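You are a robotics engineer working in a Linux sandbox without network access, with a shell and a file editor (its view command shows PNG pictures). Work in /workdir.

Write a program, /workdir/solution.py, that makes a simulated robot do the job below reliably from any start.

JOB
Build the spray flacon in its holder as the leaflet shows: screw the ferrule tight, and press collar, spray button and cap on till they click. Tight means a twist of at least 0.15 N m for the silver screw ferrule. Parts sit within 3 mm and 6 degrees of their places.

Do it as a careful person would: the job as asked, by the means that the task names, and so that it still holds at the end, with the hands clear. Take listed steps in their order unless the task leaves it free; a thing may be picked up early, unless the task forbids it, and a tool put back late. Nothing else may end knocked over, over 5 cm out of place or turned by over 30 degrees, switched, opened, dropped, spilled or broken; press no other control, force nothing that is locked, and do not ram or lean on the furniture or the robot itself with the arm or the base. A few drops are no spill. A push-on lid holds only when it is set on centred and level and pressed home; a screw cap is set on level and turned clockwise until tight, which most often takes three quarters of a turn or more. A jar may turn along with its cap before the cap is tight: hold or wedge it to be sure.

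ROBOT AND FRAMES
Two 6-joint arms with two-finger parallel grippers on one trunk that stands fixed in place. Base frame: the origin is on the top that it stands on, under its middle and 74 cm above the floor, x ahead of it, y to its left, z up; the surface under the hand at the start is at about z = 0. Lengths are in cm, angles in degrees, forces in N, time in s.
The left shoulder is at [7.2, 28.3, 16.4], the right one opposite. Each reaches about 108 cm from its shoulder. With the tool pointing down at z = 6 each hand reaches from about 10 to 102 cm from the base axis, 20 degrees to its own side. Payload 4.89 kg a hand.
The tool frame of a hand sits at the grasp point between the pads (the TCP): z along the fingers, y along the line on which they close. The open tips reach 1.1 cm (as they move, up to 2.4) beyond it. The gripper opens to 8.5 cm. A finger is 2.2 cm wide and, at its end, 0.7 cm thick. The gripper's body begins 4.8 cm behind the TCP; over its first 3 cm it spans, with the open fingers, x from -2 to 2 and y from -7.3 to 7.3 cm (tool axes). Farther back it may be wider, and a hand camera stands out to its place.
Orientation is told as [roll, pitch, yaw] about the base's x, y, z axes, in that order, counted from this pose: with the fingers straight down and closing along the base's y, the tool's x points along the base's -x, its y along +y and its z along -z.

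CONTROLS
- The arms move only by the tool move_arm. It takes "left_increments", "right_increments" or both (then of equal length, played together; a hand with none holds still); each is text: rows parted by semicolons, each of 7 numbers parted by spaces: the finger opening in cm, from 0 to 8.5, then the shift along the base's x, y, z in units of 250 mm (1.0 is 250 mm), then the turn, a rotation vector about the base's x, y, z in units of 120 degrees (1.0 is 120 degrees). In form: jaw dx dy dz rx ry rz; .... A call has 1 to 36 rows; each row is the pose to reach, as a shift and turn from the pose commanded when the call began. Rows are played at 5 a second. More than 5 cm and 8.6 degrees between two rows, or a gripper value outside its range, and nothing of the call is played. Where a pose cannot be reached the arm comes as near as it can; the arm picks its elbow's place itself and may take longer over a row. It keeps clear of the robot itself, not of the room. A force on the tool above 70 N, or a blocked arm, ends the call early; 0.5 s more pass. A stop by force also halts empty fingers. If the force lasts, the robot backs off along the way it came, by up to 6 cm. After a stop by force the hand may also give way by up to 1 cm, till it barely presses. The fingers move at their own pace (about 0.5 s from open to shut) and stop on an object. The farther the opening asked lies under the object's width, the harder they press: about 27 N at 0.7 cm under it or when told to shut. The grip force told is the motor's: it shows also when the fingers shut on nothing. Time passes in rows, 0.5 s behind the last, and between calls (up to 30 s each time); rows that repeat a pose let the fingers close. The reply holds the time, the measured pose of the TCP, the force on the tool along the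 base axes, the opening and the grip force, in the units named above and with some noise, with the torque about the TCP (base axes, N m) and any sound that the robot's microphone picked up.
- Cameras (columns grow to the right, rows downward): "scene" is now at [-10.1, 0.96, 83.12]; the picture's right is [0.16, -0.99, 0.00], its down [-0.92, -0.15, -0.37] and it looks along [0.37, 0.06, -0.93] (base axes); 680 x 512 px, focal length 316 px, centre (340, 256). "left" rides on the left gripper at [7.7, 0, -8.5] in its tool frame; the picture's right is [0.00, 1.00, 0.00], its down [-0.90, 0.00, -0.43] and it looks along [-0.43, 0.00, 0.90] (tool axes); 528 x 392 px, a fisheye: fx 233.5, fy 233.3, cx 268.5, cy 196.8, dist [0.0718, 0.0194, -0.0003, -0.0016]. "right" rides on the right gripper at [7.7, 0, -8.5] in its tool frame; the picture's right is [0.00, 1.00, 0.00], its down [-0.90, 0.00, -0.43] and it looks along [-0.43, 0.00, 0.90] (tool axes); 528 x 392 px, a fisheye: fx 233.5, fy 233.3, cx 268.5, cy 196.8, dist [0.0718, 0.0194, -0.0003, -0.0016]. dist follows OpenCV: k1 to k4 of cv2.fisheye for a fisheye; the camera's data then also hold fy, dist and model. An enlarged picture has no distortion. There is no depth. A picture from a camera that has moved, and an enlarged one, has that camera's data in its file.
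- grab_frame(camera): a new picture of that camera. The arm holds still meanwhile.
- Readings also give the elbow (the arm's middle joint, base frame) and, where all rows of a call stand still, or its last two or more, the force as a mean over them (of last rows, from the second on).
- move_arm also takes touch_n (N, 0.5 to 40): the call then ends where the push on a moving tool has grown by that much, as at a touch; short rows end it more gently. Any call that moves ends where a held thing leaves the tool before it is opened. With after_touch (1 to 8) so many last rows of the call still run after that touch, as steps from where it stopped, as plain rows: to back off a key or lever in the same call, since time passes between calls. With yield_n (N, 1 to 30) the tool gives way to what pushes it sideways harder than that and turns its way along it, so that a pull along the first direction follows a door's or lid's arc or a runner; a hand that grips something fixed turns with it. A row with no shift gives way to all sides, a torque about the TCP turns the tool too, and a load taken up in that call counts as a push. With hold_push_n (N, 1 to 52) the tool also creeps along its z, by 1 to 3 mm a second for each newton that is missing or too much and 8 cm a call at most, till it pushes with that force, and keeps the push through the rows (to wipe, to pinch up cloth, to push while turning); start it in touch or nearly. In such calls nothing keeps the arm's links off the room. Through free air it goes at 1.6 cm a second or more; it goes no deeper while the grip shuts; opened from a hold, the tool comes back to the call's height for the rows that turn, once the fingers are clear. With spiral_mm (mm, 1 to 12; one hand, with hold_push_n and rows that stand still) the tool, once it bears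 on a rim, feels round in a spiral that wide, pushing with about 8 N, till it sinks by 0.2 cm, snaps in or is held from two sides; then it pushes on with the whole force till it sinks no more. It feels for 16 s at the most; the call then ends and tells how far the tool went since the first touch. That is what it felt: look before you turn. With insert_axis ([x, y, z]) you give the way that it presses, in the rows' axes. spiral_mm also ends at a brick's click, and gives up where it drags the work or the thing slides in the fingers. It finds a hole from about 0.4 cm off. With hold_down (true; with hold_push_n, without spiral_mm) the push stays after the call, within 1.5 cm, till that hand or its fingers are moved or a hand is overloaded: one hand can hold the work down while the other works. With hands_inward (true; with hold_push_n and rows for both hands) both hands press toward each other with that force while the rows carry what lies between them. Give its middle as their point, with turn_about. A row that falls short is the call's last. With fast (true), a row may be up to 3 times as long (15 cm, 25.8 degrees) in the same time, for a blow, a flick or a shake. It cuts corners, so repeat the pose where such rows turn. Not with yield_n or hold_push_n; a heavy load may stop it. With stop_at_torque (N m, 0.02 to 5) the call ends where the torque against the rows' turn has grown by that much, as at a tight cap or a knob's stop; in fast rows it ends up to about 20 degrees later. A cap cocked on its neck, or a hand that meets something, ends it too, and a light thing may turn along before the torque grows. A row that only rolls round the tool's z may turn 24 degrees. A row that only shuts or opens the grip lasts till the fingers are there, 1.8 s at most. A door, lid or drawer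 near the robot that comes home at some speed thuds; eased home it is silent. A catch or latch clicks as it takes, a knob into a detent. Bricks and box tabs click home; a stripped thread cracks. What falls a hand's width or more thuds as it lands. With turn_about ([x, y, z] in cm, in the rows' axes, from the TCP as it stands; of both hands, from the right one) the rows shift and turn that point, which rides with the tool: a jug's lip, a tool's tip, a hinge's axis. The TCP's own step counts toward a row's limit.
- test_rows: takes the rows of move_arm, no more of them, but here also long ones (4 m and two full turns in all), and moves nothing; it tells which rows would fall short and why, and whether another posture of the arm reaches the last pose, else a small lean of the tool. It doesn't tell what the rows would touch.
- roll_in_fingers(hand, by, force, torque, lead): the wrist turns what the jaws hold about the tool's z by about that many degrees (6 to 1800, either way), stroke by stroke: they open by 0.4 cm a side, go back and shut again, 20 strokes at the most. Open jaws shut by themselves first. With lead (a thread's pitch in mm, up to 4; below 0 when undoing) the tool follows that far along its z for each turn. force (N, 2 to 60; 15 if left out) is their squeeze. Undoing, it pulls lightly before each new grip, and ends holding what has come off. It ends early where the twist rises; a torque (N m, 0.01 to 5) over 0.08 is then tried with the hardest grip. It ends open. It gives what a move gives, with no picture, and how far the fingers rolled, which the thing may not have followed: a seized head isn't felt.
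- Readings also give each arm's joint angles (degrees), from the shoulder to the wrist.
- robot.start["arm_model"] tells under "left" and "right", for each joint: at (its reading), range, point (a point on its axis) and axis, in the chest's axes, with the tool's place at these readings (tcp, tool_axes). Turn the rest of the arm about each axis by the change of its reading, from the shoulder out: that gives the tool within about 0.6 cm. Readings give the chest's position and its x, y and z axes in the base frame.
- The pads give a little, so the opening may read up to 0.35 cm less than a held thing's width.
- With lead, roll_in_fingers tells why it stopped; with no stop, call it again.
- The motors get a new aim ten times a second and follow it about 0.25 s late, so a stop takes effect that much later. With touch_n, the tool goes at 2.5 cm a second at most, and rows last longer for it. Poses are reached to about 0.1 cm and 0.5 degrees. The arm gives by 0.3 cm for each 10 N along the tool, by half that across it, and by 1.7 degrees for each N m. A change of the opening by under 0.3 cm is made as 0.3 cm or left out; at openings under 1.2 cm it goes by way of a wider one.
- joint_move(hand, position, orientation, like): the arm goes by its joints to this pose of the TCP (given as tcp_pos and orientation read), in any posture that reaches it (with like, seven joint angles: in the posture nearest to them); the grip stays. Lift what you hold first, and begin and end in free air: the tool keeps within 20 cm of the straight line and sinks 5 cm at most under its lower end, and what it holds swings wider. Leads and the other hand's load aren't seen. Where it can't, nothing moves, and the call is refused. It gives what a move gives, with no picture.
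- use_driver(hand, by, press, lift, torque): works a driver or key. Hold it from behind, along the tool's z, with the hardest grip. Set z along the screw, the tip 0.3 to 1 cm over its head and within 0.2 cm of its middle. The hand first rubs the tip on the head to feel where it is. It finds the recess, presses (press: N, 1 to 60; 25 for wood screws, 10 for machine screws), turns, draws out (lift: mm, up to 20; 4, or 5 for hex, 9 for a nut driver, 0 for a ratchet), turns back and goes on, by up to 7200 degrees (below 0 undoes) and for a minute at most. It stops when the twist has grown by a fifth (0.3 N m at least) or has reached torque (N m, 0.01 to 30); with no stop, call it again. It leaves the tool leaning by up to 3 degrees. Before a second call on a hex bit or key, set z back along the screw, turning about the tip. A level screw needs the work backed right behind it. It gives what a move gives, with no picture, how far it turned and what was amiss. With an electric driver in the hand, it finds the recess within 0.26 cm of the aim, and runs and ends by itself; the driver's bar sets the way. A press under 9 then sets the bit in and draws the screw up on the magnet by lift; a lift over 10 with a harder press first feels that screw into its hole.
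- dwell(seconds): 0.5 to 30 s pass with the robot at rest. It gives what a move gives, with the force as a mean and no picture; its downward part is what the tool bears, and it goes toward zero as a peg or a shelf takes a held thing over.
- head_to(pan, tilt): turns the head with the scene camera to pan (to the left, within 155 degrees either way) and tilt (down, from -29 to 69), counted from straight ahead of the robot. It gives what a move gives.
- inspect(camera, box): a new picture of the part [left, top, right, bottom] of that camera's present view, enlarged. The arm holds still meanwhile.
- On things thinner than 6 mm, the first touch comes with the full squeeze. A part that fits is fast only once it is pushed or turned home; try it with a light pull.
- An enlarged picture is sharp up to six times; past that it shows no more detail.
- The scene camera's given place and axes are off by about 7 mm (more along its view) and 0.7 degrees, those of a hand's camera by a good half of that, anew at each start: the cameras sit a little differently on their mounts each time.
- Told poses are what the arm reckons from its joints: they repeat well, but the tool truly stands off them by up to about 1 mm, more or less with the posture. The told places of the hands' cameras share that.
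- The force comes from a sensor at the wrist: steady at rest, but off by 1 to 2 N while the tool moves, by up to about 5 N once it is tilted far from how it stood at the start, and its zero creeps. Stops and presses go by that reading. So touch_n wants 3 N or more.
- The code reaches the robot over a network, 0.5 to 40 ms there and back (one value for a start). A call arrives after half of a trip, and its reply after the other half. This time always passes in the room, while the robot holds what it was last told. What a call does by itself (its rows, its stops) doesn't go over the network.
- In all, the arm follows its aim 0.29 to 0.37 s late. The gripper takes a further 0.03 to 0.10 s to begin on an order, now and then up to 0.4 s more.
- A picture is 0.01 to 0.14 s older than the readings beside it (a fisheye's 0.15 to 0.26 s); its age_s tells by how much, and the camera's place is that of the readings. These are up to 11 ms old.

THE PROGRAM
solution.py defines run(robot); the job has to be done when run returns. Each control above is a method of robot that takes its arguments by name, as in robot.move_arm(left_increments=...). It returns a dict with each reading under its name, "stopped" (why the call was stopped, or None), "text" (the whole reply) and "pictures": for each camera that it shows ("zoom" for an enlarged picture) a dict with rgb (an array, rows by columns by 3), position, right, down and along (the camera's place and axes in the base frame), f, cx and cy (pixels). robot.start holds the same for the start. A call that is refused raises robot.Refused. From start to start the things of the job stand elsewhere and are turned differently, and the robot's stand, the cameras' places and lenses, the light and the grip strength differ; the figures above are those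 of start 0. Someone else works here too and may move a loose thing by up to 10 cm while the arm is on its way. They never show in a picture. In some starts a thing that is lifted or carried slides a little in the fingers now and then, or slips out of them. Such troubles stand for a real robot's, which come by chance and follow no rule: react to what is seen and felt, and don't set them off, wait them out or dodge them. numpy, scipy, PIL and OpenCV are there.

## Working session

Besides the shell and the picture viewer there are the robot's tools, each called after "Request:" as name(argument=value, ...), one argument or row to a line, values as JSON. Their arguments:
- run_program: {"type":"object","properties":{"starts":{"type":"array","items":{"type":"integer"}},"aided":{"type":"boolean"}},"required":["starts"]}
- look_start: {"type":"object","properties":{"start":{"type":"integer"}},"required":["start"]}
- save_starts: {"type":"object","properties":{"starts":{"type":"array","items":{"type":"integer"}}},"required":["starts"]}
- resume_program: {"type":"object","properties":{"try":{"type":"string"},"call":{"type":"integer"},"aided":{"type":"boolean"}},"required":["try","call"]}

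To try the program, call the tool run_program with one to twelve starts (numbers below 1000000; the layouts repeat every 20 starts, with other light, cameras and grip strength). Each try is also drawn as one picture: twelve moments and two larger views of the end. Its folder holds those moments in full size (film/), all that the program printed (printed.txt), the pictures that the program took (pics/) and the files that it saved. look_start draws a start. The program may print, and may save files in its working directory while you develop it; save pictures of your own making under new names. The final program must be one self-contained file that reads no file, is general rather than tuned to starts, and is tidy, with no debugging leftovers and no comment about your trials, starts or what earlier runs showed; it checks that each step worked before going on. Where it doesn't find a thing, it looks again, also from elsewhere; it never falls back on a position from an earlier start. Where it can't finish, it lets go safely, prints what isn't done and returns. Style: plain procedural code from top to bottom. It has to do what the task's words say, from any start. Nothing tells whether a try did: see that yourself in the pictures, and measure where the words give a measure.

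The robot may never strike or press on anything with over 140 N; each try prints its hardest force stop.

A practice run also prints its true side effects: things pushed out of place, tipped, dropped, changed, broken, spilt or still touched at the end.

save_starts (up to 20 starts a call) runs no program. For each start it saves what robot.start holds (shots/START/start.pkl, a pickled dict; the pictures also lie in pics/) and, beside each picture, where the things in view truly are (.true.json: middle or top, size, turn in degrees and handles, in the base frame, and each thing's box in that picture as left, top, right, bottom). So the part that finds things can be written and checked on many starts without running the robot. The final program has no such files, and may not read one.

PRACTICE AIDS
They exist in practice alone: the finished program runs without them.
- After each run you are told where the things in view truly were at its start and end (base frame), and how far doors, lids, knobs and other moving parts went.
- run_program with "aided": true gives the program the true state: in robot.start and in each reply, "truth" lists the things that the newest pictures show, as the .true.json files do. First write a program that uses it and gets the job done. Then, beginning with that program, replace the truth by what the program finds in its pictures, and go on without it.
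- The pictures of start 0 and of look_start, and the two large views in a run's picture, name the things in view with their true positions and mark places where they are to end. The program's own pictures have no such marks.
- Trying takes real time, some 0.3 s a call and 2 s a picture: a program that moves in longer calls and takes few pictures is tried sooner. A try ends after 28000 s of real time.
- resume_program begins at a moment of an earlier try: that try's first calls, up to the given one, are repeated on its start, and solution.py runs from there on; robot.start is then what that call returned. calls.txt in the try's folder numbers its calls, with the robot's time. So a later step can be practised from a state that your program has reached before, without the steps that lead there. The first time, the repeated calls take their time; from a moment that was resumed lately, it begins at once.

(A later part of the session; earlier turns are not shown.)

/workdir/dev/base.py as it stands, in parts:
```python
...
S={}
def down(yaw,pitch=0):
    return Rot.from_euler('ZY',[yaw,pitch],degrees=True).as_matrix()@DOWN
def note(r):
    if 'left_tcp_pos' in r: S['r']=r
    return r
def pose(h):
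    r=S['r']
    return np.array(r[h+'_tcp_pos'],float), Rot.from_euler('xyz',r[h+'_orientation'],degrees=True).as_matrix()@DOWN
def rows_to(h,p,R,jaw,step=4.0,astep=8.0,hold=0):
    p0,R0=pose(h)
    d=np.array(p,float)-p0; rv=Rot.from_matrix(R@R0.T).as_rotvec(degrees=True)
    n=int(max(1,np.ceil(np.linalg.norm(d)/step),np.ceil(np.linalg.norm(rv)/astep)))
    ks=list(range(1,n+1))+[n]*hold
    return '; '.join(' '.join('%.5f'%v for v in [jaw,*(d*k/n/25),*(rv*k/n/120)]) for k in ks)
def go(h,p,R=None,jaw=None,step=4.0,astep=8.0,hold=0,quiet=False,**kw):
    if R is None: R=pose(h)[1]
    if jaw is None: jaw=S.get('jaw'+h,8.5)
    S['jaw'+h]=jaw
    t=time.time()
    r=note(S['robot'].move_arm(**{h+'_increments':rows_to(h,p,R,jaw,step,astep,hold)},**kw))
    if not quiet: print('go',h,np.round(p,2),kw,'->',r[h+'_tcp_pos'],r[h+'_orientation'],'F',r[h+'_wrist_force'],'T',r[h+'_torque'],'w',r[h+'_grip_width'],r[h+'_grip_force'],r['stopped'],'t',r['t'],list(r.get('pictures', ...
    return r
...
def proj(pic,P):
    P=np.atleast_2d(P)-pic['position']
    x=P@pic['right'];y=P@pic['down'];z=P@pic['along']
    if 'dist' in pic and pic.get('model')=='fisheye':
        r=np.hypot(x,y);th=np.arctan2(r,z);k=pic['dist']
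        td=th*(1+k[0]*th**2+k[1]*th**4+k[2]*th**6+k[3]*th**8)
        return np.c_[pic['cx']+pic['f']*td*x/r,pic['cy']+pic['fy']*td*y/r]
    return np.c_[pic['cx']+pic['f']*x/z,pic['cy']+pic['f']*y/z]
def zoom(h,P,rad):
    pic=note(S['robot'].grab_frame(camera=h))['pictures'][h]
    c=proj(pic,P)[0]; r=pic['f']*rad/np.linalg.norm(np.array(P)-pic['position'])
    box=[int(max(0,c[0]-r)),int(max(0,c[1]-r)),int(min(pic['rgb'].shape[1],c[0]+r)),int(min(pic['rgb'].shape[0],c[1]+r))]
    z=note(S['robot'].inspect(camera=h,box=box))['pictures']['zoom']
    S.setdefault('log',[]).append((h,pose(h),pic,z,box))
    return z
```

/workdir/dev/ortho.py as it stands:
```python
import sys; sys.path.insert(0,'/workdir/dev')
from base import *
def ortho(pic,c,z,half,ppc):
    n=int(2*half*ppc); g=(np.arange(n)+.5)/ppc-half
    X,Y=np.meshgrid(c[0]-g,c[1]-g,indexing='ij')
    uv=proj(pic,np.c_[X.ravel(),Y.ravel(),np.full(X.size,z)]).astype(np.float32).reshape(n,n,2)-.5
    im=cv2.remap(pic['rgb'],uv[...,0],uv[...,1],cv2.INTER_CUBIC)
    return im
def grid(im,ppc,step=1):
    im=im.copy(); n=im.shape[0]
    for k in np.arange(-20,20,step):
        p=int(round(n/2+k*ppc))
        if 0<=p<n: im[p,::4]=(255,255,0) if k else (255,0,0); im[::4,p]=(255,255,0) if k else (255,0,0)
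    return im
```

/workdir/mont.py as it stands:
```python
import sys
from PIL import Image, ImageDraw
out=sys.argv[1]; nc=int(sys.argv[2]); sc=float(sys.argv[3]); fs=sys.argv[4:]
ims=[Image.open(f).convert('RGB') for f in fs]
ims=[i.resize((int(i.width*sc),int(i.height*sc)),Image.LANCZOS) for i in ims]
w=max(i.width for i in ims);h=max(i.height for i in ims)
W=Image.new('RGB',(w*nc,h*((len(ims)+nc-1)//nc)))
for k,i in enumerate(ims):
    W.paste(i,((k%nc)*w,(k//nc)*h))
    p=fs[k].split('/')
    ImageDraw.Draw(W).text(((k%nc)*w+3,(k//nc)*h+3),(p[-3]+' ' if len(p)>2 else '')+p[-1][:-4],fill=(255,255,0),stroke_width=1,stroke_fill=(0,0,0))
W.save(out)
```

View /workdir/pics/a.png

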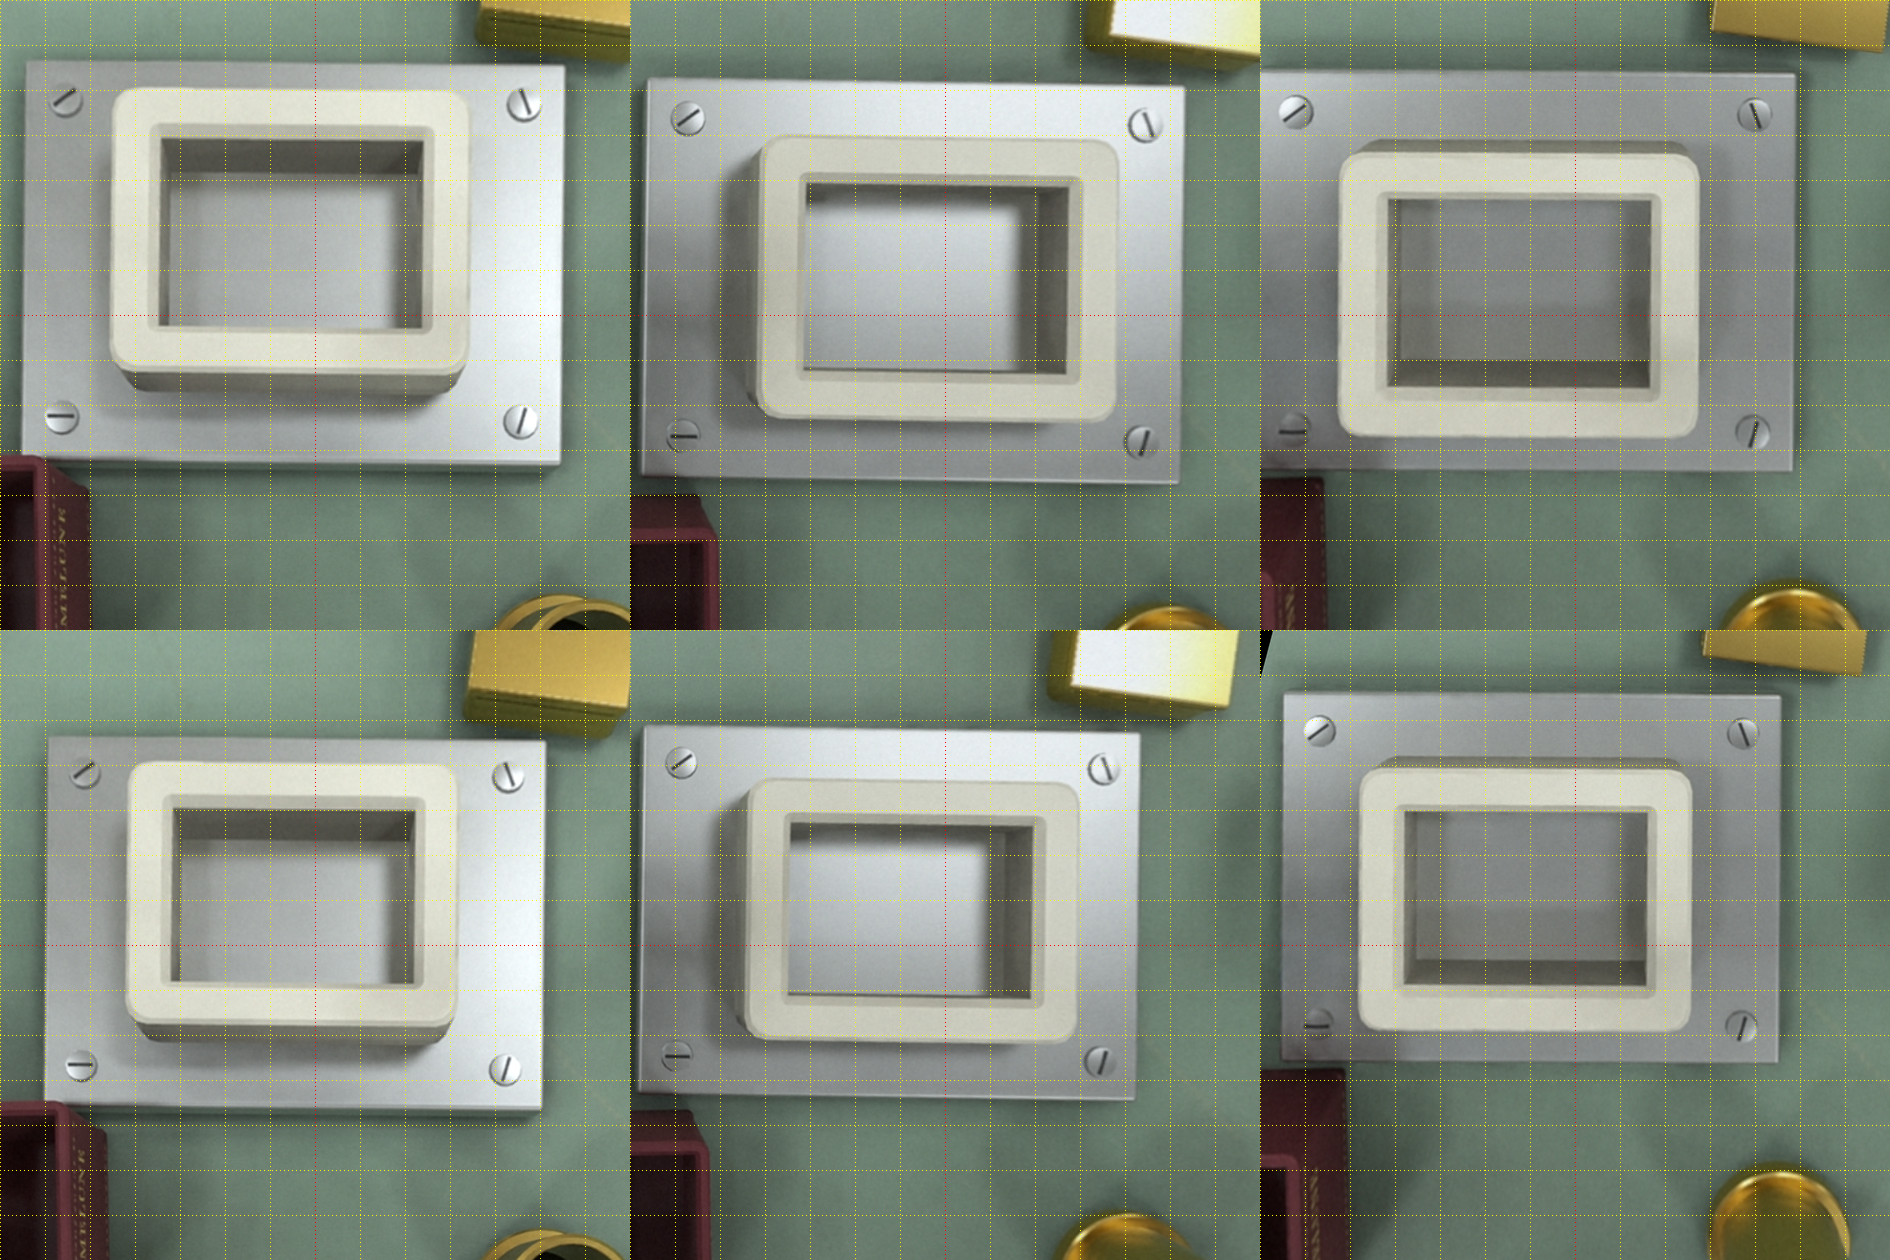

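```bash
cd /workdir; cat > dev/fit.py <<'E'
import sys; sys.path.insert(0,'/workdir/dev')
from ortho import *
from scipy.optimize import least_squares
from scipy.ndimage import map_coordinates
def ring(r,z,n=48,a0=0,a1=360):
    a=np.radians(np.linspace(a0,a1,n,endpoint=False))
    return np.c_[r*np.cos(a),r*np.sin(a),np.full(n,z),-np.sin(a),np.cos(a),0*a]
def frame(a,b,z,n=14,cut=.3):
    s=np.linspace(-1,1,n); o=np.ones(n)
    return np.vstack([np.c_[s*(a/2-cut),k*o*b/2,o*z,o,0*o,0*o] for k in(-1,1)]+[np.c_[k*o*a/2,s*(b/2-cut),o*z,0*o,o,0*o] for k in(-1,1)])
def placed(M,p,R): return np.c_[M[:,:3]@R.T+p,M[:,3:]@R.T]
def rz(a): return Rot.from_euler('z',a,degrees=True).as_matrix()
def fixcam(pic,e):
    A=np.c_[pic['right'],pic['down'],pic['along']]
    B=A@Rot.from_rotvec(e[3:],degrees=True).as_matrix()
    return dict(pic,position=pic['position']+A@e[:3],right=B[:,0],down=B[:,1],along=B[:,2])
def find(pic,M,reach,sig=1.0):
    uv=proj(pic,M[:,:3]); t=proj(pic,M[:,:3]+.01*M[:,3:])-uv; t/=np.linalg.norm(t,axis=1)[:,None]; n=np.c_[t[:,1],-t[:,0]]
    im=cv2.GaussianBlur(np.sqrt(pic['rgb'].astype(np.float32)+10),(0,0),sig)
    s=np.arange(-reach-1,reach+1.01,.25)
    prof=0
    for k in(-2,0,2):
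        q=(uv[:,None]+s[None,:,None]*n[:,None]+k*t[:,None]-.5)
        prof=prof+np.stack([map_coordinates(im[...,c],[q[...,1],q[...,0]],order=1,mode='nearest') for c in range(3)],-1)/3
    g=np.linalg.norm(prof[:,8:]-prof[:,:-8],axis=2)/2; s=s[4:-4]
    k=g.argmax(1); ok=(k>0)&(k<len(s)-1)
    return uv+s[k][:,None]*n,n,g.max(1)*ok
def draw(pic,M,sc=2,col=(255,0,0),im=None):
    if im is None: im=cv2.resize(pic['rgb'],None,fx=sc,fy=sc,interpolation=cv2.INTER_CUBIC)
    for u in proj(pic,M[:,:3]): cv2.circle(im,(int(u[0]*sc*16-8),int(u[1]*sc*16-8)),16,col,-1,cv2.LINE_AA,4)
    return im
E
cat > dev/c1.py <<'E'
from fit import *
L=pickle.load(open('runs/004_start0/log.pkl','rb'))[:6]
def model(x):
    d=x[9:]
    return placed(np.vstack([frame(d[0],d[1],d[2]),frame(d[3],d[4],d[5]),frame(d[6],d[7],d[8],cut=.8)]),[x[0],x[1],0],rz(x[2]))
x=np.r_[33,6.4,-90,np.zeros(6),11.9,8.9,.6,5.5,3.95,1.9,7.4,5.8,2.0]
for it,reach in enumerate([12,12,8,6,4,3,2,2,2]):
    F=[find(fixcam(l[3],x[3:9]),model(x),reach) for l in L]
    def res(y):
        M=model(y)
        r=np.concatenate([((proj(fixcam(l[3],y[3:9]),M[:,:3])-f[0])*f[1]).sum(1)*(f[2]>.1) for l,f in zip(L,F)])
        return np.r_[r,(y[11]-.6)*100,(y[9:]-x[9:])*(100 if it<2 else 0)]
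    s=least_squares(res,x,loss='cauchy',f_scale=max(.4,reach/6)); x=s.x
    print(np.round(x,3),np.median(abs(s.fun)))
cv2.imwrite('pics/a.png',np.hstack([draw(fixcam(l[3],x[3:9]),model(x)) for l in (L[1],L[5])])[...,::-1])
np.save('dev/cal0.npy',x[3:9])
E
python3 dev/c1.py
```

```text
[ 3.3164e+01  6.1630e+00 -9.8664e+01  1.6090e+00  7.2000e-02  1.9000e-02
  1.1000e-01 -4.0500e+00  7.1460e+00  1.1966e+01  8.8740e+00  5.9400e-01
  5.5020e+00  3.9410e+00  1.9490e+00  7.4070e+00  5.8470e+00  2.1140e+00] 0.44936092709352127
[ 3.3172e+01  6.1510e+00 -9.9006e+01  1.6960e+00  7.0000e-02  2.6000e-02
  7.1000e-02 -4.2790e+00  7.4420e+00  1.1982e+01  8.8700e+00  5.9400e-01
  5.4910e+00  3.9220e+00  1.9580e+00  7.4080e+00  5.8530e+00  2.1110e+00] 0.5212565472559643
[ 3.3161e+01  6.1870e+00 -9.7338e+01  1.4870e+00 -1.3000e-02 -1.6200e-01
 -9.0000e-02 -3.5640e+00  5.9560e+00  1.2073e+01  8.9360e+00  5.9900e-01
  5.5050e+00  3.9230e+00  2.0170e+00  7.4730e+00  5.9030e+00  2.1210e+00] 0.4149153904445756
[ 3.3157e+01  6.1960e+00 -9.6894e+01  1.4260e+00 -3.6000e-02 -1.8500e-01
 -1.2600e-01 -3.3680e+00  5.5630e+00  1.2085e+01  8.9460e+00  5.9900e-01
  5.5040e+00  3.9230e+00  2.0240e+00  7.4820e+00  5.9100e+00  2.1190e+00] 0.43384830715644884
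[ 3.3147e+01  6.2140e+00 -9.5975e+01  1.3010e+00 -6.7000e-02 -2.1300e-01
 -1.6200e-01 -2.9750e+00  4.7600e+00  1.2098e+01  8.9580e+00  6.0000e-01
  5.5020e+00  3.9220e+00  2.0340e+00  7.4900e+00  5.9170e+00  2.1180e+00] 0.3407358381345982
[ 3.3148e+01  6.2140e+00 -9.5999e+01  1.3010e+00 -7.3000e-02 -2.3300e-01
 -1.8200e-01 -2.9720e+00  4.7940e+00  1.2112e+01  8.9690e+00  6.0000e-01
  5.5070e+00  3.9260e+00  2.0360e+00  7.5000e+00  5.9230e+00  2.1190e+00] 0.2784980391275405
[ 3.3141e+01  6.2210e+00 -9.5594e+01  1.2520e+00 -7.5000e-02 -2.2000e-01
 -1.6800e-01 -2.8190e+00  4.4410e+00  1.2105e+01  8.9650e+00  6.0000e-01
  5.5010e+00  3.9220e+00  2.0380e+00  7.4940e+00  5.9190e+00  2.1200e+00] 0.2655274026452918
[ 3.3138e+01  6.2250e+00 -9.5381e+01  1.2220e+00 -7.9000e-02 -2.0700e-01
 -1.6400e-01 -2.7280e+00  4.2510e+00  1.2097e+01  8.9580e+00  6.0000e-01
  5.4970e+00  3.9190e+00  2.0380e+00  7.4890e+00  5.9140e+00  2.1210e+00] 0.2583884080715842
[ 3.3141e+01  6.2220e+00 -9.5552e+01  1.2460e+00 -7.7000e-02 -2.1800e-01
 -1.7100e-01 -2.8020e+00  4.4060e+00  1.2104e+01  8.9640e+00  6.0000e-01
  5.5010e+00  3.9220e+00  2.0390e+00  7.4930e+00  5.9190e+00  2.1200e+00] 0.2569767715886593
```

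View /workdir/pics/a.png

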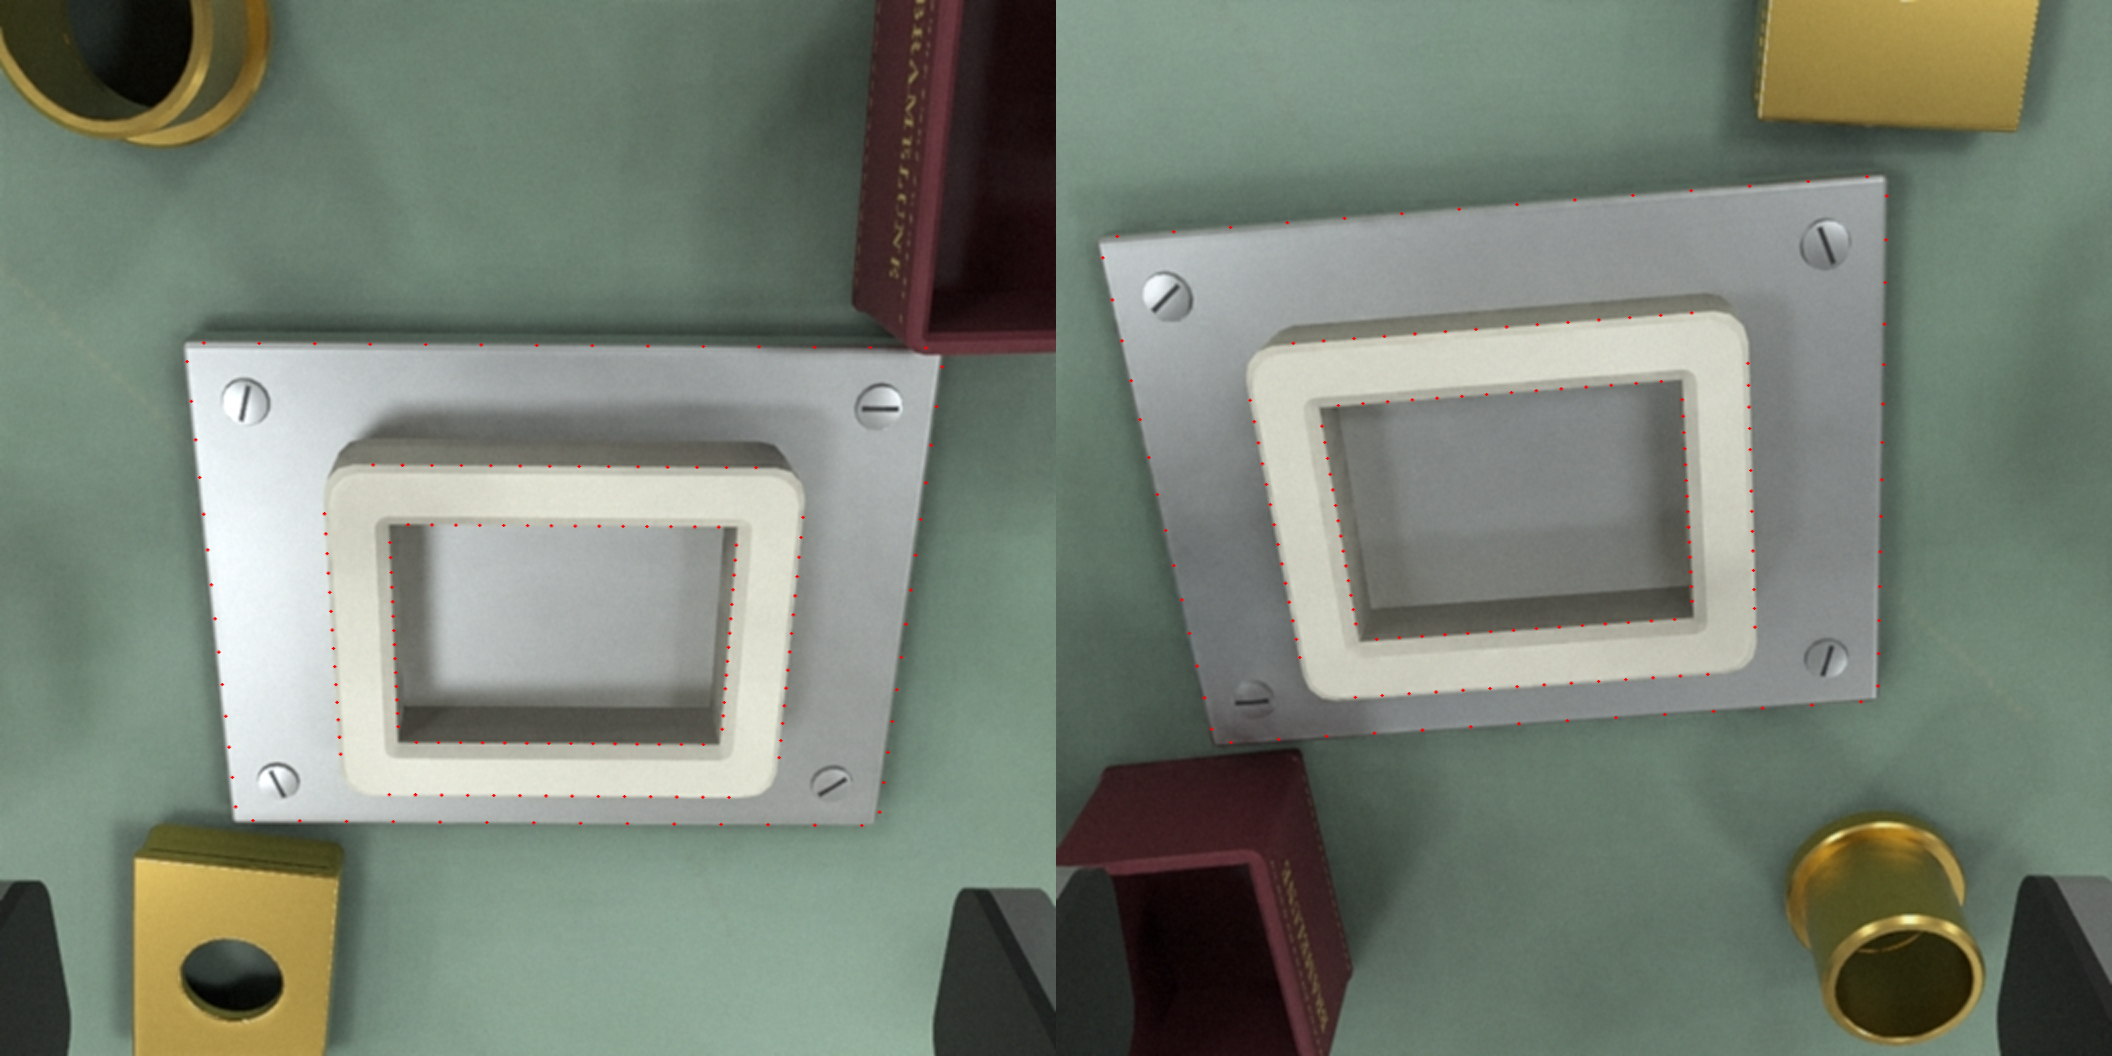

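```bash
cd /workdir; python3 - <<'E'
s=open('dev/base.py').read()
s=s.replace("    p0,R0=pose(h)\n    d=","    p0,R0=S.get('cmd'+h) or pose(h)\n    S['cmd'+h]=(np.array(p,float),R)\n    d=")
s=s.replace("    if R is None: R=pose(h)[1]\n","    if R is None: R=(S.get('cmd'+h) or pose(h))[1]\n")
s=s.replace("    if not quiet:","    if r['stopped'] or 'hold_push_n' in kw or 'yield_n' in kw: S['cmd'+h]=None\n    if not quiet:")
open('dev/base.py','w').write(s)
E
cat > dev/e2.py <<'E'
def run(robot):
    S['robot']=robot; note(robot.start)
    h='right'
    go(h,[32,-10,30],down(0))
    go('left',[35,45,32],down(0))
    H=np.array([33.15,6.25,1])
    for h in ('right','left'):
        go(h,[33,6.2,30],down(0))
        for d,yaw in (((0,0,17),0),((-5,-5,13),0),((-5,5,13),0),((0,0,13),0),((0,0,13),90),((0,0,13),-90),((0,0,13),0)):
            go(h,H+d,down(yaw))
            zoom(h,H,8)
        if h=='right':
            p=H+[0,0,13]
            for k in range(2): print(note(robot.dwell(seconds=1))['right_tcp_pos'],S['r']['right_orientation'])
            for d in ([0,0,0],[0,0,0],[.02,0,0],[.04,0,0],[.06,0,0],[.1,0,0],[.1,.1,0],[.1,.1,-.5],[.1,.1,-1],[.1,.1,-2],[.1,.1,-4],[.1,.1,-2],[0,0,0]):
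                go(h,p+d)
            go(h,p+[0,0,-4],step=.4); go(h,p,hold=3); go(h,p+[0,0,-4],touch_n=5);go(h,p)
            for k in range(2): print(note(robot.dwell(seconds=1))['right_tcp_pos'],S['r']['right_orientation'])
            go(h,[32,-25,30],down(0))
    go(h,[38,20.5,18],down(0)); go(h,[42,20.5,15],down(0)); zoom(h,[42,20.5,10],2.5); zoom(h,[42,20.5,6],6)
    go(h,[33,20.5,15],down(0,-45)); zoom(h,[42,20.5,9],3); 
    go(h,[33,20.5,8],down(0,-65)); zoom(h,[42,20.5,9],3); zoom(h,[42,20.5,5.5],6.5)
    pickle.dump(S['log'],open('log.pkl','wb'))
E
cat dev/base.py dev/e2.py > solution.py
```

```text
(no output)
```

Request:
run_program(
  starts=[0],
)

```text
start 0: the program ran to its end; ended at 76 s after 82 calls; force stops 0; side effects: none; picture: runs/005_start0/film.png
truly, at the start (base frame, cm): leather sleeve middle [25.2, 13.1, 1.8], turned -178.0 degrees; square flacon middle [35.7, -6.0, 4.5], turned -8.0 degrees; gold shoulder plate middle [41.0, 0.1, 0.6], turned 173.0 degrees; blue neck insert middle [27.6, 18.5, 0.8], turned 151.0 degrees; dip tube pump middle [42.0, 20.5, 5.8], turned -90.0 degrees; silver screw ferrule middle [23.6, -8.2, 1.3], turned -94.0 degrees; gold collar middle [23.8, 0.2, 1.6], turned -23.0 degrees; black spray button middle [15.5, 6.0, 0.7], turned -8.0 degrees; walnut cap middle [37.0, -20.8, 1.9], turned 65.0 degrees; flacon leaflet middle [56.2, 7.8, 13.3], turned -90.0 degrees; red hose coupling middle [37.9, 48.5, 0.8], turned -90.0 degrees
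truly, at the end (base frame, cm): leather sleeve middle [25.2, 13.1, 1.8], turned -178.0 degrees; square flacon middle [35.7, -6.0, 4.5], turned -8.0 degrees; gold shoulder plate middle [41.0, 0.1, 0.6], turned 173.0 degrees; blue neck insert middle [27.6, 18.5, 0.8], turned 151.0 degrees; dip tube pump middle [42.0, 20.5, 5.8], turned -90.0 degrees; silver screw ferrule middle [23.6, -8.2, 1.3], turned -94.0 degrees; gold collar middle [23.8, 0.2, 1.6], turned -23.0 degrees; black spray button middle [15.5, 6.0, 0.7], turned -8.0 degrees; walnut cap middle [37.0, -20.8, 1.9], turned 65.0 degrees; flacon leaflet middle [56.2, 7.8, 13.3], turned -90.0 degrees; red hose coupling middle [37.9, 48.5, 0.8], turned -90.0 degrees; red hose coupling middle [37.9, 58.5, 0.8], turned -90.0 degrees
1.8 [] real 1.0 []
go right [33.15  6.25 10.  ] {'touch_n': 5} -> [33.16, 6.26, 10.05] [0.1, -0.1, 0.0] F [-0.6, 0.1, 0.2] T [-0.01, -0.09, 0.0] w 8.52 0.0 None t 44.1 [] real 2.5 []
go right [33.15  6.25 14.  ] {} -> [33.17, 6.24, 14.05] [0.2, -0.1, 0.0] F [-0.5, 0.0, 0.3] T [-0.01, -0.08, -0.01] w 8.52 0.1 None t 45.0 [] real 0.9 []
[33.17, 6.24, 14.04] [0.1, -0.1, 0.0]
[33.17, 6.24, 14.04] [0.1, -0.1, 0.0]
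go right [ 32 -25  30] {} -> [31.99, -24.97, 30.01] [0.4, -0.1, 0.0] F [-0.5, 0.1, 0.1] T [-0.03, -0.07, -0.01] w 8.52 0.0 None t 50.5 [] real 2.7 []
go left [33.   6.2 30. ] {} -> [32.96, 6.22, 30.06] [0.1, 0.0, 0.0] F [-0.2, 0.1, 0.2] T [-0.03, -0.01, 0.0] w 8.52 0.1 None t 53.2 [] real 2.4 []
go left [33.15  6.25 18.  ] {} -> [33.1, 6.24, 17.98] [0.0, 0.1, 0.0] F [0.1, 0.0, 0.7] T [0.0, 0.01, 0.0] w 8.52 0.1 None t 54.7 [] real 1.9 []
go left [28.15  1.25 14.  ] {} -> [28.15, 1.29, 13.98] [0.0, 0.0, 0.0] F [0.4, 0.1, -0.1] T [0.0, 0.07, 0.01] w 8.52 0.0 None t 56.1 [] real 1.2 []
go left [28.15 11.25 14.  ] {} -> [28.12, 11.27, 14.01] [-0.3, 0.0, 0.0] F [-0.1, -0.5, 0.2] T [0.08, 0.0, 0.01] w 8.52 0.0 None t 57.4 [] real 0.9 []
go left [33.15  6.25 14.  ] {} -> [33.15, 6.28, 13.95] [0.0, 0.1, 0.0] F [0.0, 0.0, 0.6] T [-0.01, 0.01, 0.02] w 8.52 0.0 None t 58.5 [] real 0.9 []
go left [33.15  6.25 14.  ] {} -> [33.16, 6.27, 14.02] [0.1, 0.1, 90.0] F [0.0, 0.2, 0.2] T [-0.03, 0.03, 0.0] w 8.52 0.0 None t 61.6 [] real 2.0 []
go left [33.15  6.25 14.  ] {} -> [33.16, 6.25, 14.0] [-0.2, -0.1, -90.0] F [-0.1, 0.1, 0.1] T [-0.02, 0.0, 0.0] w 8.52 0.1 None t 67.0 [] real 3.2 []
go left [33.15  6.25 14.  ] {} -> [33.17, 6.25, 13.99] [-0.1, -0.1, -0.1] F [-0.1, 0.0, 0.4] T [-0.02, 0.01, 0.0] w 8.52 0.0 None t 70.1 [] real 2.0 []
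go left [38.  20.5 18. ] {} -> [37.95, 20.47, 18.03] [-0.4, -0.1, -0.1] F [0.2, -0.5, 0.4] T [0.05, 0.02, -0.01] w 8.52 0.0 None t 71.6 [] real 1.0 []
go left [42.  20.5 15. ] {} -> [41.96, 20.49, 15.01] [-0.1, 0.0, -0.1] F [-0.2, 0.0, 0.3] T [0.01, -0.02, 0.0] w 8.52 0.1 None t 72.7 [] real 0.7 []
go left [33.  20.5 15. ] {} -> [33.05, 20.51, 15.07] [-0.2, -44.7, 0.3] F [-4.6, 0.4, 1.7] T [-0.03, -0.3, 0.01] w 8.52 0.1 None t 74.8 [] real 1.4 []
go left [33.  20.5  8. ] {} -> [33.05, 20.48, 15.06] [-0.2, -44.7, 0.3] F [-4.2, 0.3, 1.3] T [-0.02, -0.3, 0.02] w 8.52 0.1 None t 75.7 [] real 0.7 ["left hand out of reach, approached as far as the arm can: row 1 (row 1: the arm would meet the robot's body; short by 2.3 cm and 7.0 degrees)"]
```

```bash
cd /workdir; R=runs/005_start0; cut -c1-150 $R/printed.txt | head -32; cat > dev/c2.py <<'E'
from fit import *
np.set_printoptions(suppress=True,linewidth=200)
LL=pickle.load(open('runs/005_start0/log.pkl','rb'))
def model(x):
    d=x[9:]
    return placed(np.vstack([frame(d[0],d[1],d[2]),frame(d[3],d[4],d[5]),frame(d[6],d[7],d[8],cut=.8)]),[x[0],x[1],0],rz(x[2]))
for h,L in (('right',LL[:7]),('left',LL[7:14])):
  x=np.r_[33.15,6.25,-90,np.zeros(6),12,8.9,.6,5.5,3.9,2.0,7.45,5.85,2.1]
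  for it,reach in enumerate([16,12,8,6,4,3,2,2,2]):
    F=[find(fixcam(l[3],x[3:9]),model(x),reach) for l in L]
    def res(y):
        M=model(y)
        r=np.concatenate([((proj(fixcam(l[3],y[3:9]),M[:,:3])-f[0])*f[1]).sum(1)*(f[2]>.1) for l,f in zip(L,F)])
        return np.r_[r,(y[11]-.6)*100,(y[9:]-x[9:])*(1000 if it<3 else 0)]
    s=least_squares(res,x,loss='cauchy',f_scale=max(.4,reach/6)); x=s.x
  print(h,np.round(x,3),np.median(abs(s.fun)),[round(np.median(abs(a)),2) for a in s.fun[:-10].reshape(7,-1)])
  np.save(f'dev/cal0{h}.npy',x[3:9])
E
python3 dev/c2.py; Z=($R/pics/*zoom.png); python3 mont.py pics/a.png 4 1 ${Z[@]:14:3} ${Z[@]:18:1}
```

```text
go right [ 32 -10  30] {} -> [31.96, -9.98, 30.04] [-0.1, -0.1, -0.1] F [-0.4, 0.2, 0.0] T [-0.02, -0.06, 0.0] w 8.52 0.1 None t 1.9 [] real 1.4 []
go left [35 45 32] {} -> [35.01, 44.94, 31.98] [-0.1, -0.3, 0.0] F [0.2, -0.2, 0.4] T [0.05, 0.03, 0.0] w 8.52 0.1 None t 4.2 [] real 1.9 []
go right [33.   6.2 30. ] {} -> [32.99, 6.22, 29.97] [-0.2, 0.0, -0.1] F [-0.2, -0.1, 0.6] T [0.01, -0.04, 0.0] w 8.52 0.0 None t 5.9 [] real 1.7 []
go right [33.15  6.25 18.  ] {} -> [33.16, 6.23, 18.02] [-0.1, 0.0, -0.1] F [0.1, 0.2, -0.4] T [-0.03, -0.01, 0.01] w 8.52 0.0 None t 7.4 [] real 2.3 
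go right [28.15  1.25 14.  ] {} -> [28.16, 1.25, 14.05] [0.1, -0.1, -0.1] F [-0.4, 0.0, 0.5] T [-0.01, -0.06, 0.01] w 8.52 0.0 None t 8.8 [] real 1.4 
go right [28.15 11.25 14.  ] {} -> [28.09, 11.26, 13.99] [-0.2, 0.0, -0.1] F [-0.4, -0.2, 0.2] T [0.05, -0.07, 0.0] w 8.52 0.1 None t 10.1 [] real 1.5
go right [33.15  6.25 14.  ] {} -> [33.11, 6.26, 13.98] [0.1, 0.1, 0.0] F [-0.2, 0.1, 0.5] T [-0.04, -0.04, 0.0] w 8.52 0.2 None t 11.2 [] real 1.0 []
go right [33.15  6.25 14.  ] {} -> [33.14, 6.27, 13.97] [0.3, 0.0, 90.1] F [-0.8, 0.3, -0.2] T [-0.04, -0.11, 0.0] w 8.52 0.1 None t 14.4 [] real 2.3 
go right [33.15  6.25 14.  ] {} -> [33.14, 6.28, 14.01] [0.1, -0.2, -89.8] F [-0.3, 0.1, 0.1] T [-0.01, -0.04, -0.01] w 8.52 0.0 None t 19.7 [] real 4
go right [33.15  6.25 14.  ] {} -> [33.12, 6.28, 13.99] [0.1, -0.1, 0.0] F [0.2, 0.0, 0.7] T [-0.02, 0.02, 0.0] w 8.52 0.1 None t 22.9 [] real 2.6 []
[33.12, 6.28, 13.99] [0.1, -0.1, 0.0]
[33.12, 6.28, 13.99] [0.1, -0.1, 0.0]
go right [33.15  6.25 14.  ] {} -> [33.12, 6.28, 13.99] [0.1, -0.1, 0.0] F [-0.4, 0.2, 0.1] T [-0.04, -0.07, -0.01] w 8.52 0.1 None t 26.8 [] real 1.5
go right [33.15  6.25 14.  ] {} -> [33.12, 6.28, 13.99] [0.1, -0.1, 0.0] F [-0.2, -0.2, 0.0] T [0.01, -0.03, -0.01] w 8.52 0.0 None t 27.7 [] real 1.0
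go right [33.17  6.25 14.  ] {} -> [33.12, 6.28, 13.99] [0.1, -0.1, 0.0] F [-0.1, 0.0, 0.2] T [-0.01, -0.02, 0.0] w 8.52 0.0 None t 28.6 [] real 0.9 [
go right [33.19  6.25 14.  ] {} -> [33.12, 6.28, 13.99] [0.1, -0.1, 0.0] F [-0.4, -0.2, 0.8] T [0.02, -0.06, -0.01] w 8.52 0.1 None t 29.5 [] real 0.7
go right [33.21  6.25 14.  ] {} -> [33.24, 6.3, 14.0] [0.1, -0.1, 0.0] F [-0.3, 0.1, 0.4] T [-0.03, -0.06, -0.01] w 8.52 0.1 None t 30.4 [] real 0.6 [
go right [33.25  6.25 14.  ] {} -> [33.24, 6.3, 14.0] [0.1, -0.1, 0.0] F [0.0, 0.0, 0.5] T [-0.01, -0.01, -0.01] w 8.52 0.0 None t 31.3 [] real 0.6 []
go right [33.25  6.35 14.  ] {} -> [33.22, 6.39, 14.02] [0.1, -0.1, 0.0] F [-0.3, 0.1, 0.0] T [-0.03, -0.06, -0.01] w 8.52 0.1 None t 32.2 [] real 1.4
go right [33.25  6.35 13.5 ] {} -> [33.21, 6.37, 13.48] [0.1, -0.1, 0.0] F [-0.6, 0.0, 0.4] T [0.0, -0.1, 0.0] w 8.52 0.0 None t 33.1 [] real 0.6 []
go right [33.25  6.35 13.  ] {} -> [33.21, 6.41, 12.99] [0.1, -0.1, 0.0] F [-0.8, -0.3, 0.6] T [0.02, -0.11, 0.01] w 8.52 0.0 None t 34.0 [] real 0.7 
go right [33.25  6.35 12.  ] {} -> [33.23, 6.32, 12.07] [0.1, -0.1, 0.0] F [-0.5, 0.2, 1.0] T [-0.03, -0.07, 0.02] w 8.52 0.0 None t 34.9 [] real 0.7 
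go right [33.25  6.35 10.  ] {} -> [33.26, 6.32, 10.07] [0.1, 0.0, 0.0] F [-0.2, -0.1, 0.6] T [0.02, -0.02, 0.0] w 8.52 0.0 None t 35.8 [] real 0.6 []
go right [33.25  6.35 12.  ] {} -> [33.26, 6.33, 11.99] [0.1, -0.1, 0.0] F [-0.4, -0.1, -0.2] T [0.01, -0.06, -0.02] w 8.52 0.1 None t 36.7 [] real 0.
go right [33.15  6.25 14.  ] {} -> [33.13, 6.29, 14.01] [0.1, -0.1, 0.0] F [-0.7, -0.1, 0.2] T [0.01, -0.1, -0.02] w 8.52 0.0 None t 37.6 [] real 1.4 
go right [33.15  6.25 10.  ] {} -> [33.11, 6.28, 10.02] [0.1, -0.1, 0.0] F [0.0, 0.1, 0.3] T [-0.01, -0.01, 0.0] w 8.52 0.1 None t 40.3 [] real 1.8 []
go right [33.15  6.25 14.  ] {} -> [33.2, 6.26, 14.01] [0.1, -0.1, 0.0] F [-0.3, 0.1, -0.1] T [-0.02, -0.07, 0.0] w 8.52 0.1 None t 41.8 [] real 1.0 [
go right [33.15  6.25 10.  ] {'touch_n': 5} -> [33.16, 6.26, 10.05] [0.1, -0.1, 0.0] F [-0.6, 0.1, 0.2] T [-0.01, -0.09, 0.0] w 8.52 0.0 None t 44.1 [
go right [33.15  6.25 14.  ] {} -> [33.17, 6.24, 14.05] [0.2, -0.1, 0.0] F [-0.5, 0.0, 0.3] T [-0.01, -0.08, -0.01] w 8.52 0.1 None t 45.0 [] real 0.9
[33.17, 6.24, 14.04] [0.1, -0.1, 0.0]
[33.17, 6.24, 14.04] [0.1, -0.1, 0.0]
go right [ 32 -25  30] {} -> [31.99, -24.97, 30.01] [0.4, -0.1, 0.0] F [-0.5, 0.1, 0.1] T [-0.03, -0.07, -0.01] w 8.52 0.0 None t 50.5 [] real 2.7 []
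right [ 33.081   6.321 -90.882   0.301  -0.167  -0.564  -0.31    0.023   0.291  12.253   9.079   0.6     5.576   3.988   2.029   7.597   6.01    2.122] 0.2405954790399012 [np.float64(0.25), np.float64(0.02), np.float64(0.0), np.float64(0.0), np.float64(0.37), np.float64(0.27), np.float64(0.24)]
left [ 32.958   6.459 -90.893   0.355  -0.37   -0.352  -0.669  -0.844   0.594  12.599   9.264   0.6     5.747   4.101   2.059   7.83    6.155   2.179] 0.2493121247299701 [np.float64(0.25), np.float64(0.25), np.float64(0.05), np.float64(0.0), np.float64(0.24), np.float64(0.48), np.float64(0.51)]
```

View /workdir/pics/a.png

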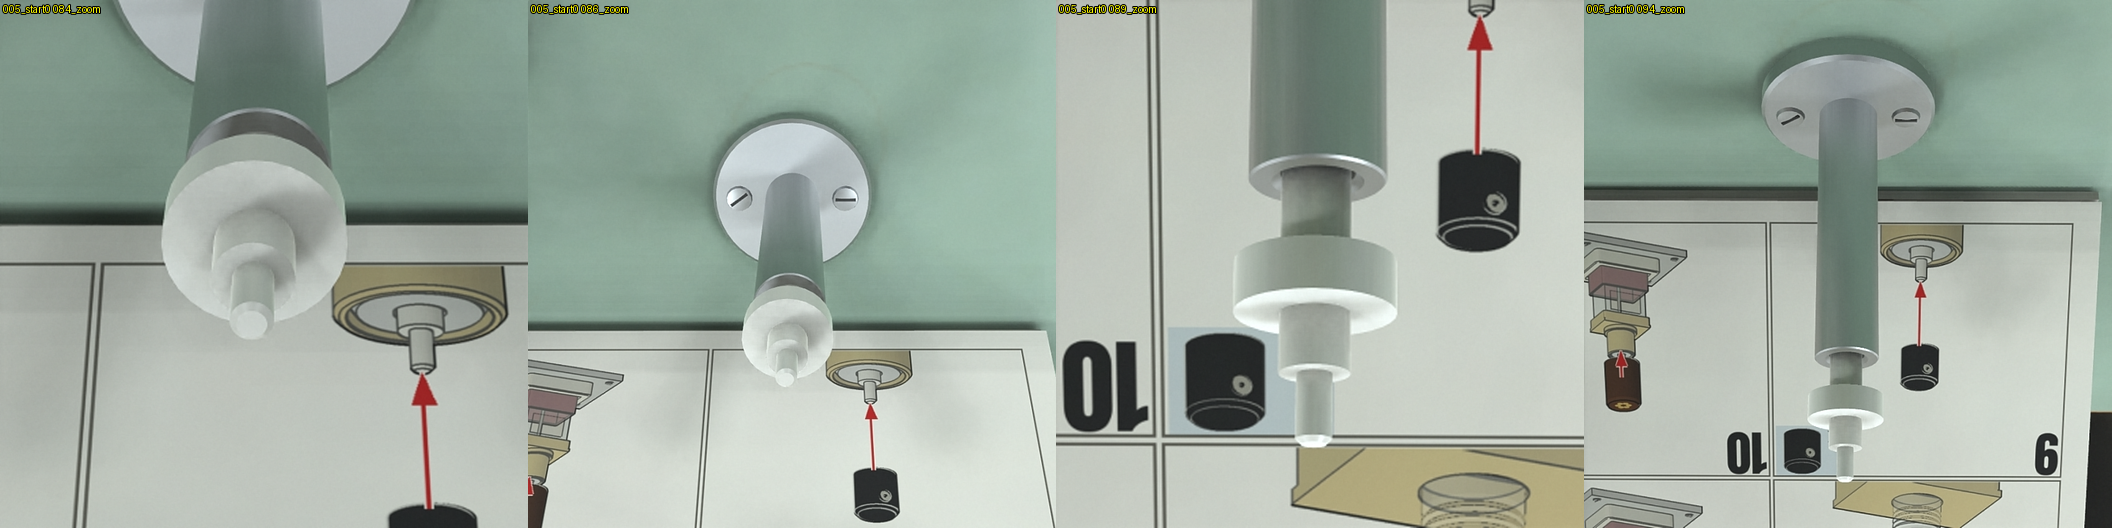

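```bash
cd /workdir; cat >> dev/c2.py <<'E'
  cv2.imwrite(f'pics/a{h}.png',np.vstack([np.hstack([draw(fixcam(l[3],x[3:9]),model(x),1) for l in LLL]) for LLL in (L[:3],L[3:6])])[...,::-1])
E
python3 dev/c2.py
```

```text
right [ 33.081   6.321 -90.882   0.301  -0.167  -0.564  -0.31    0.023   0.291  12.253   9.079   0.6     5.576   3.988   2.029   7.597   6.01    2.122] 0.2405954790399012 [np.float64(0.25), np.float64(0.02), np.float64(0.0), np.float64(0.0), np.float64(0.37), np.float64(0.27), np.float64(0.24)]
left [ 32.958   6.459 -90.893   0.355  -0.37   -0.352  -0.669  -0.844   0.594  12.599   9.264   0.6     5.747   4.101   2.059   7.83    6.155   2.179] 0.2493121247299701 [np.float64(0.25), np.float64(0.25), np.float64(0.05), np.float64(0.0), np.float64(0.24), np.float64(0.48), np.float64(0.51)]
```

View /workdir/pics/aleft.png

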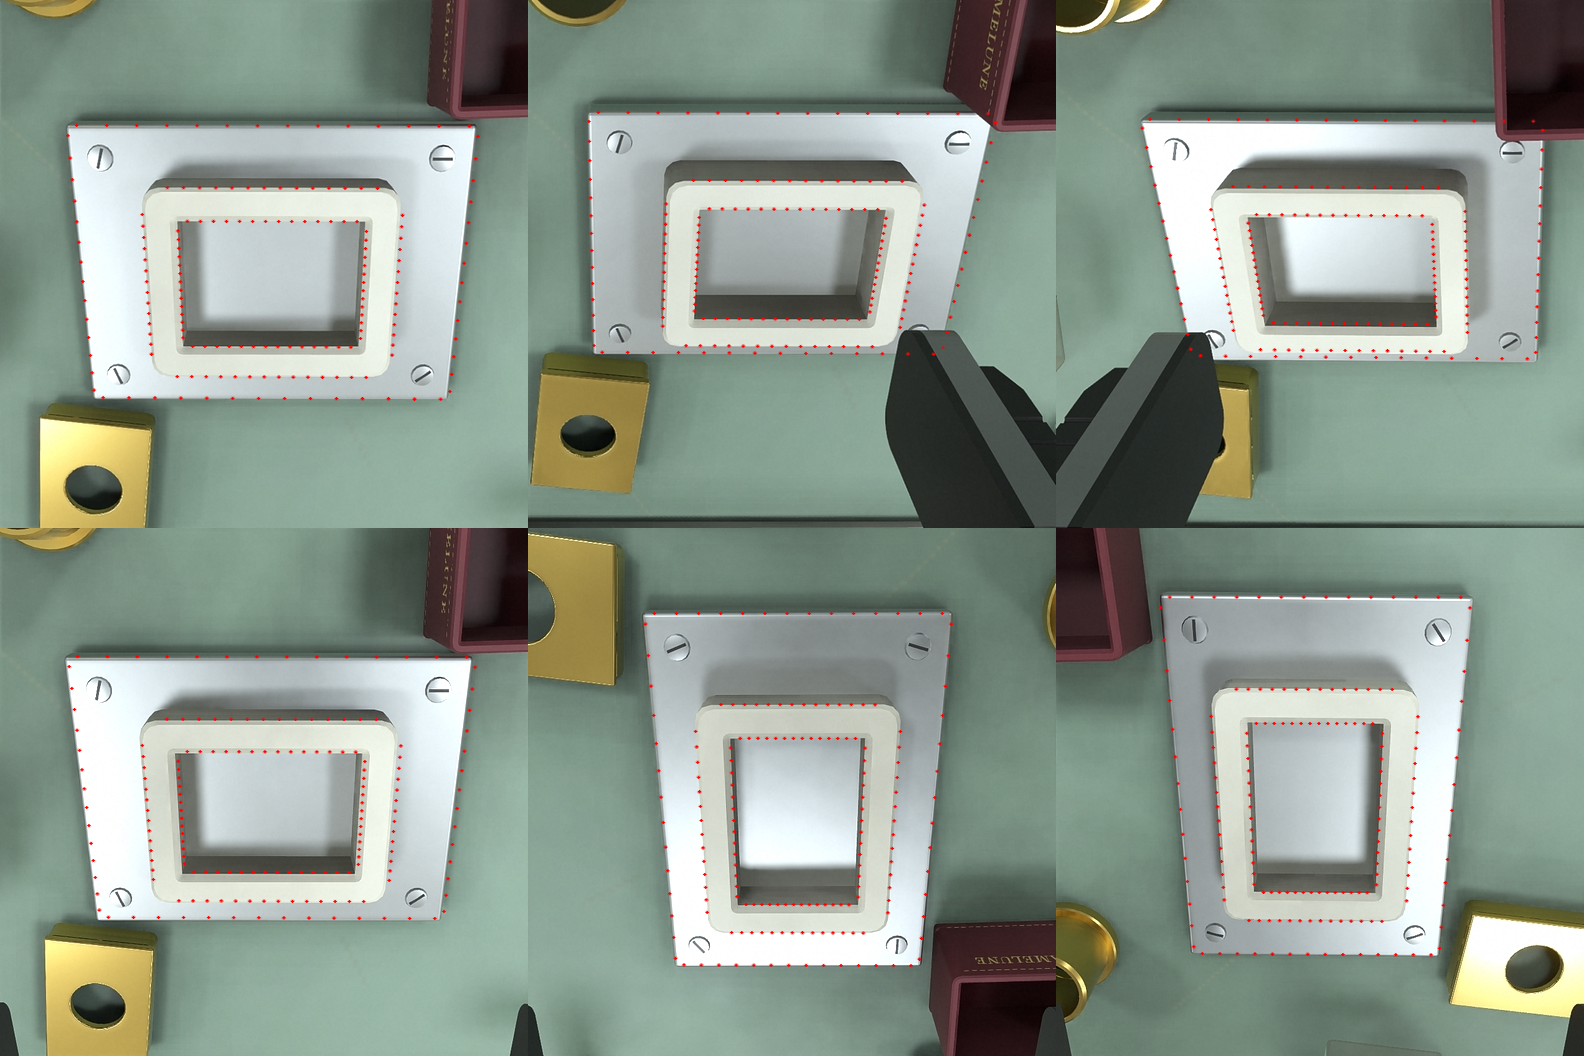

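```bash
cd /workdir; python3 - <<'E'
s=open('dev/base.py').read()
s=s.replace("def zoom(h,P,rad):\n","def zoom(h,P,rad):\n    note(S['robot'].dwell(seconds=.5))\n")
open('dev/base.py','w').write(s)
E
cat > dev/e2.py <<'E'
def run(robot):
    S['robot']=robot; note(robot.start)
    h='right'
    go(h,[32,-10,30],down(0))
    go('left',[35,45,32],down(0))
    H=np.array([33.15,6.25,1])
    for h in ('right','left'):
        go(h,[33,6.2,30],down(0))
        for d,yaw in (((0,0,17),0),((-2,-5,13),0),((-2,5,13),0),((0,0,11),0),((0,0,13),90),((0,0,13),-90),((6,0,13),0)):
            go(h,H+d,down(yaw),quiet=True)
            zoom(h,H,8)
        if h=='right':
            go(h,[33,6,20],down(0))
            for P,z,rad in (([25.2,13.1,2],9,4.5),([27.6,18.5,1],7,2.2),([23.8,.2,1.6],7,3),([23.6,-8.2,1.3],7,2.5),([15.5,6,.7],6,2),([41,.1,.6],13,4.5),([35.7,-6,6],14,5),([37,-20.8,2],9,4.5)):
                p=pose(h)[0]; go(h,[p[0],p[1],15],quiet=True)
                go(h,[P[0],P[1],15],down(0),quiet=True); go(h,[P[0],P[1],z],down(0),quiet=True)
                zoom(h,P,rad)
            go(h,[32,-25,30],down(0))
    go(h,[38,20.5,18],down(0)); go(h,[42,20.5,15],down(0)); zoom(h,[42,20.5,10],2.5); zoom(h,[42,20.5,6],6)
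    go(h,[33,20.5,15],down(0,-45)); zoom(h,[42,20.5,9],3); zoom(h,[42,20.5,5.5],6.5)
    pickle.dump(S['log'],open('log.pkl','wb'))
E
cat dev/base.py dev/e2.py > solution.py
```

```text
(no output)
```

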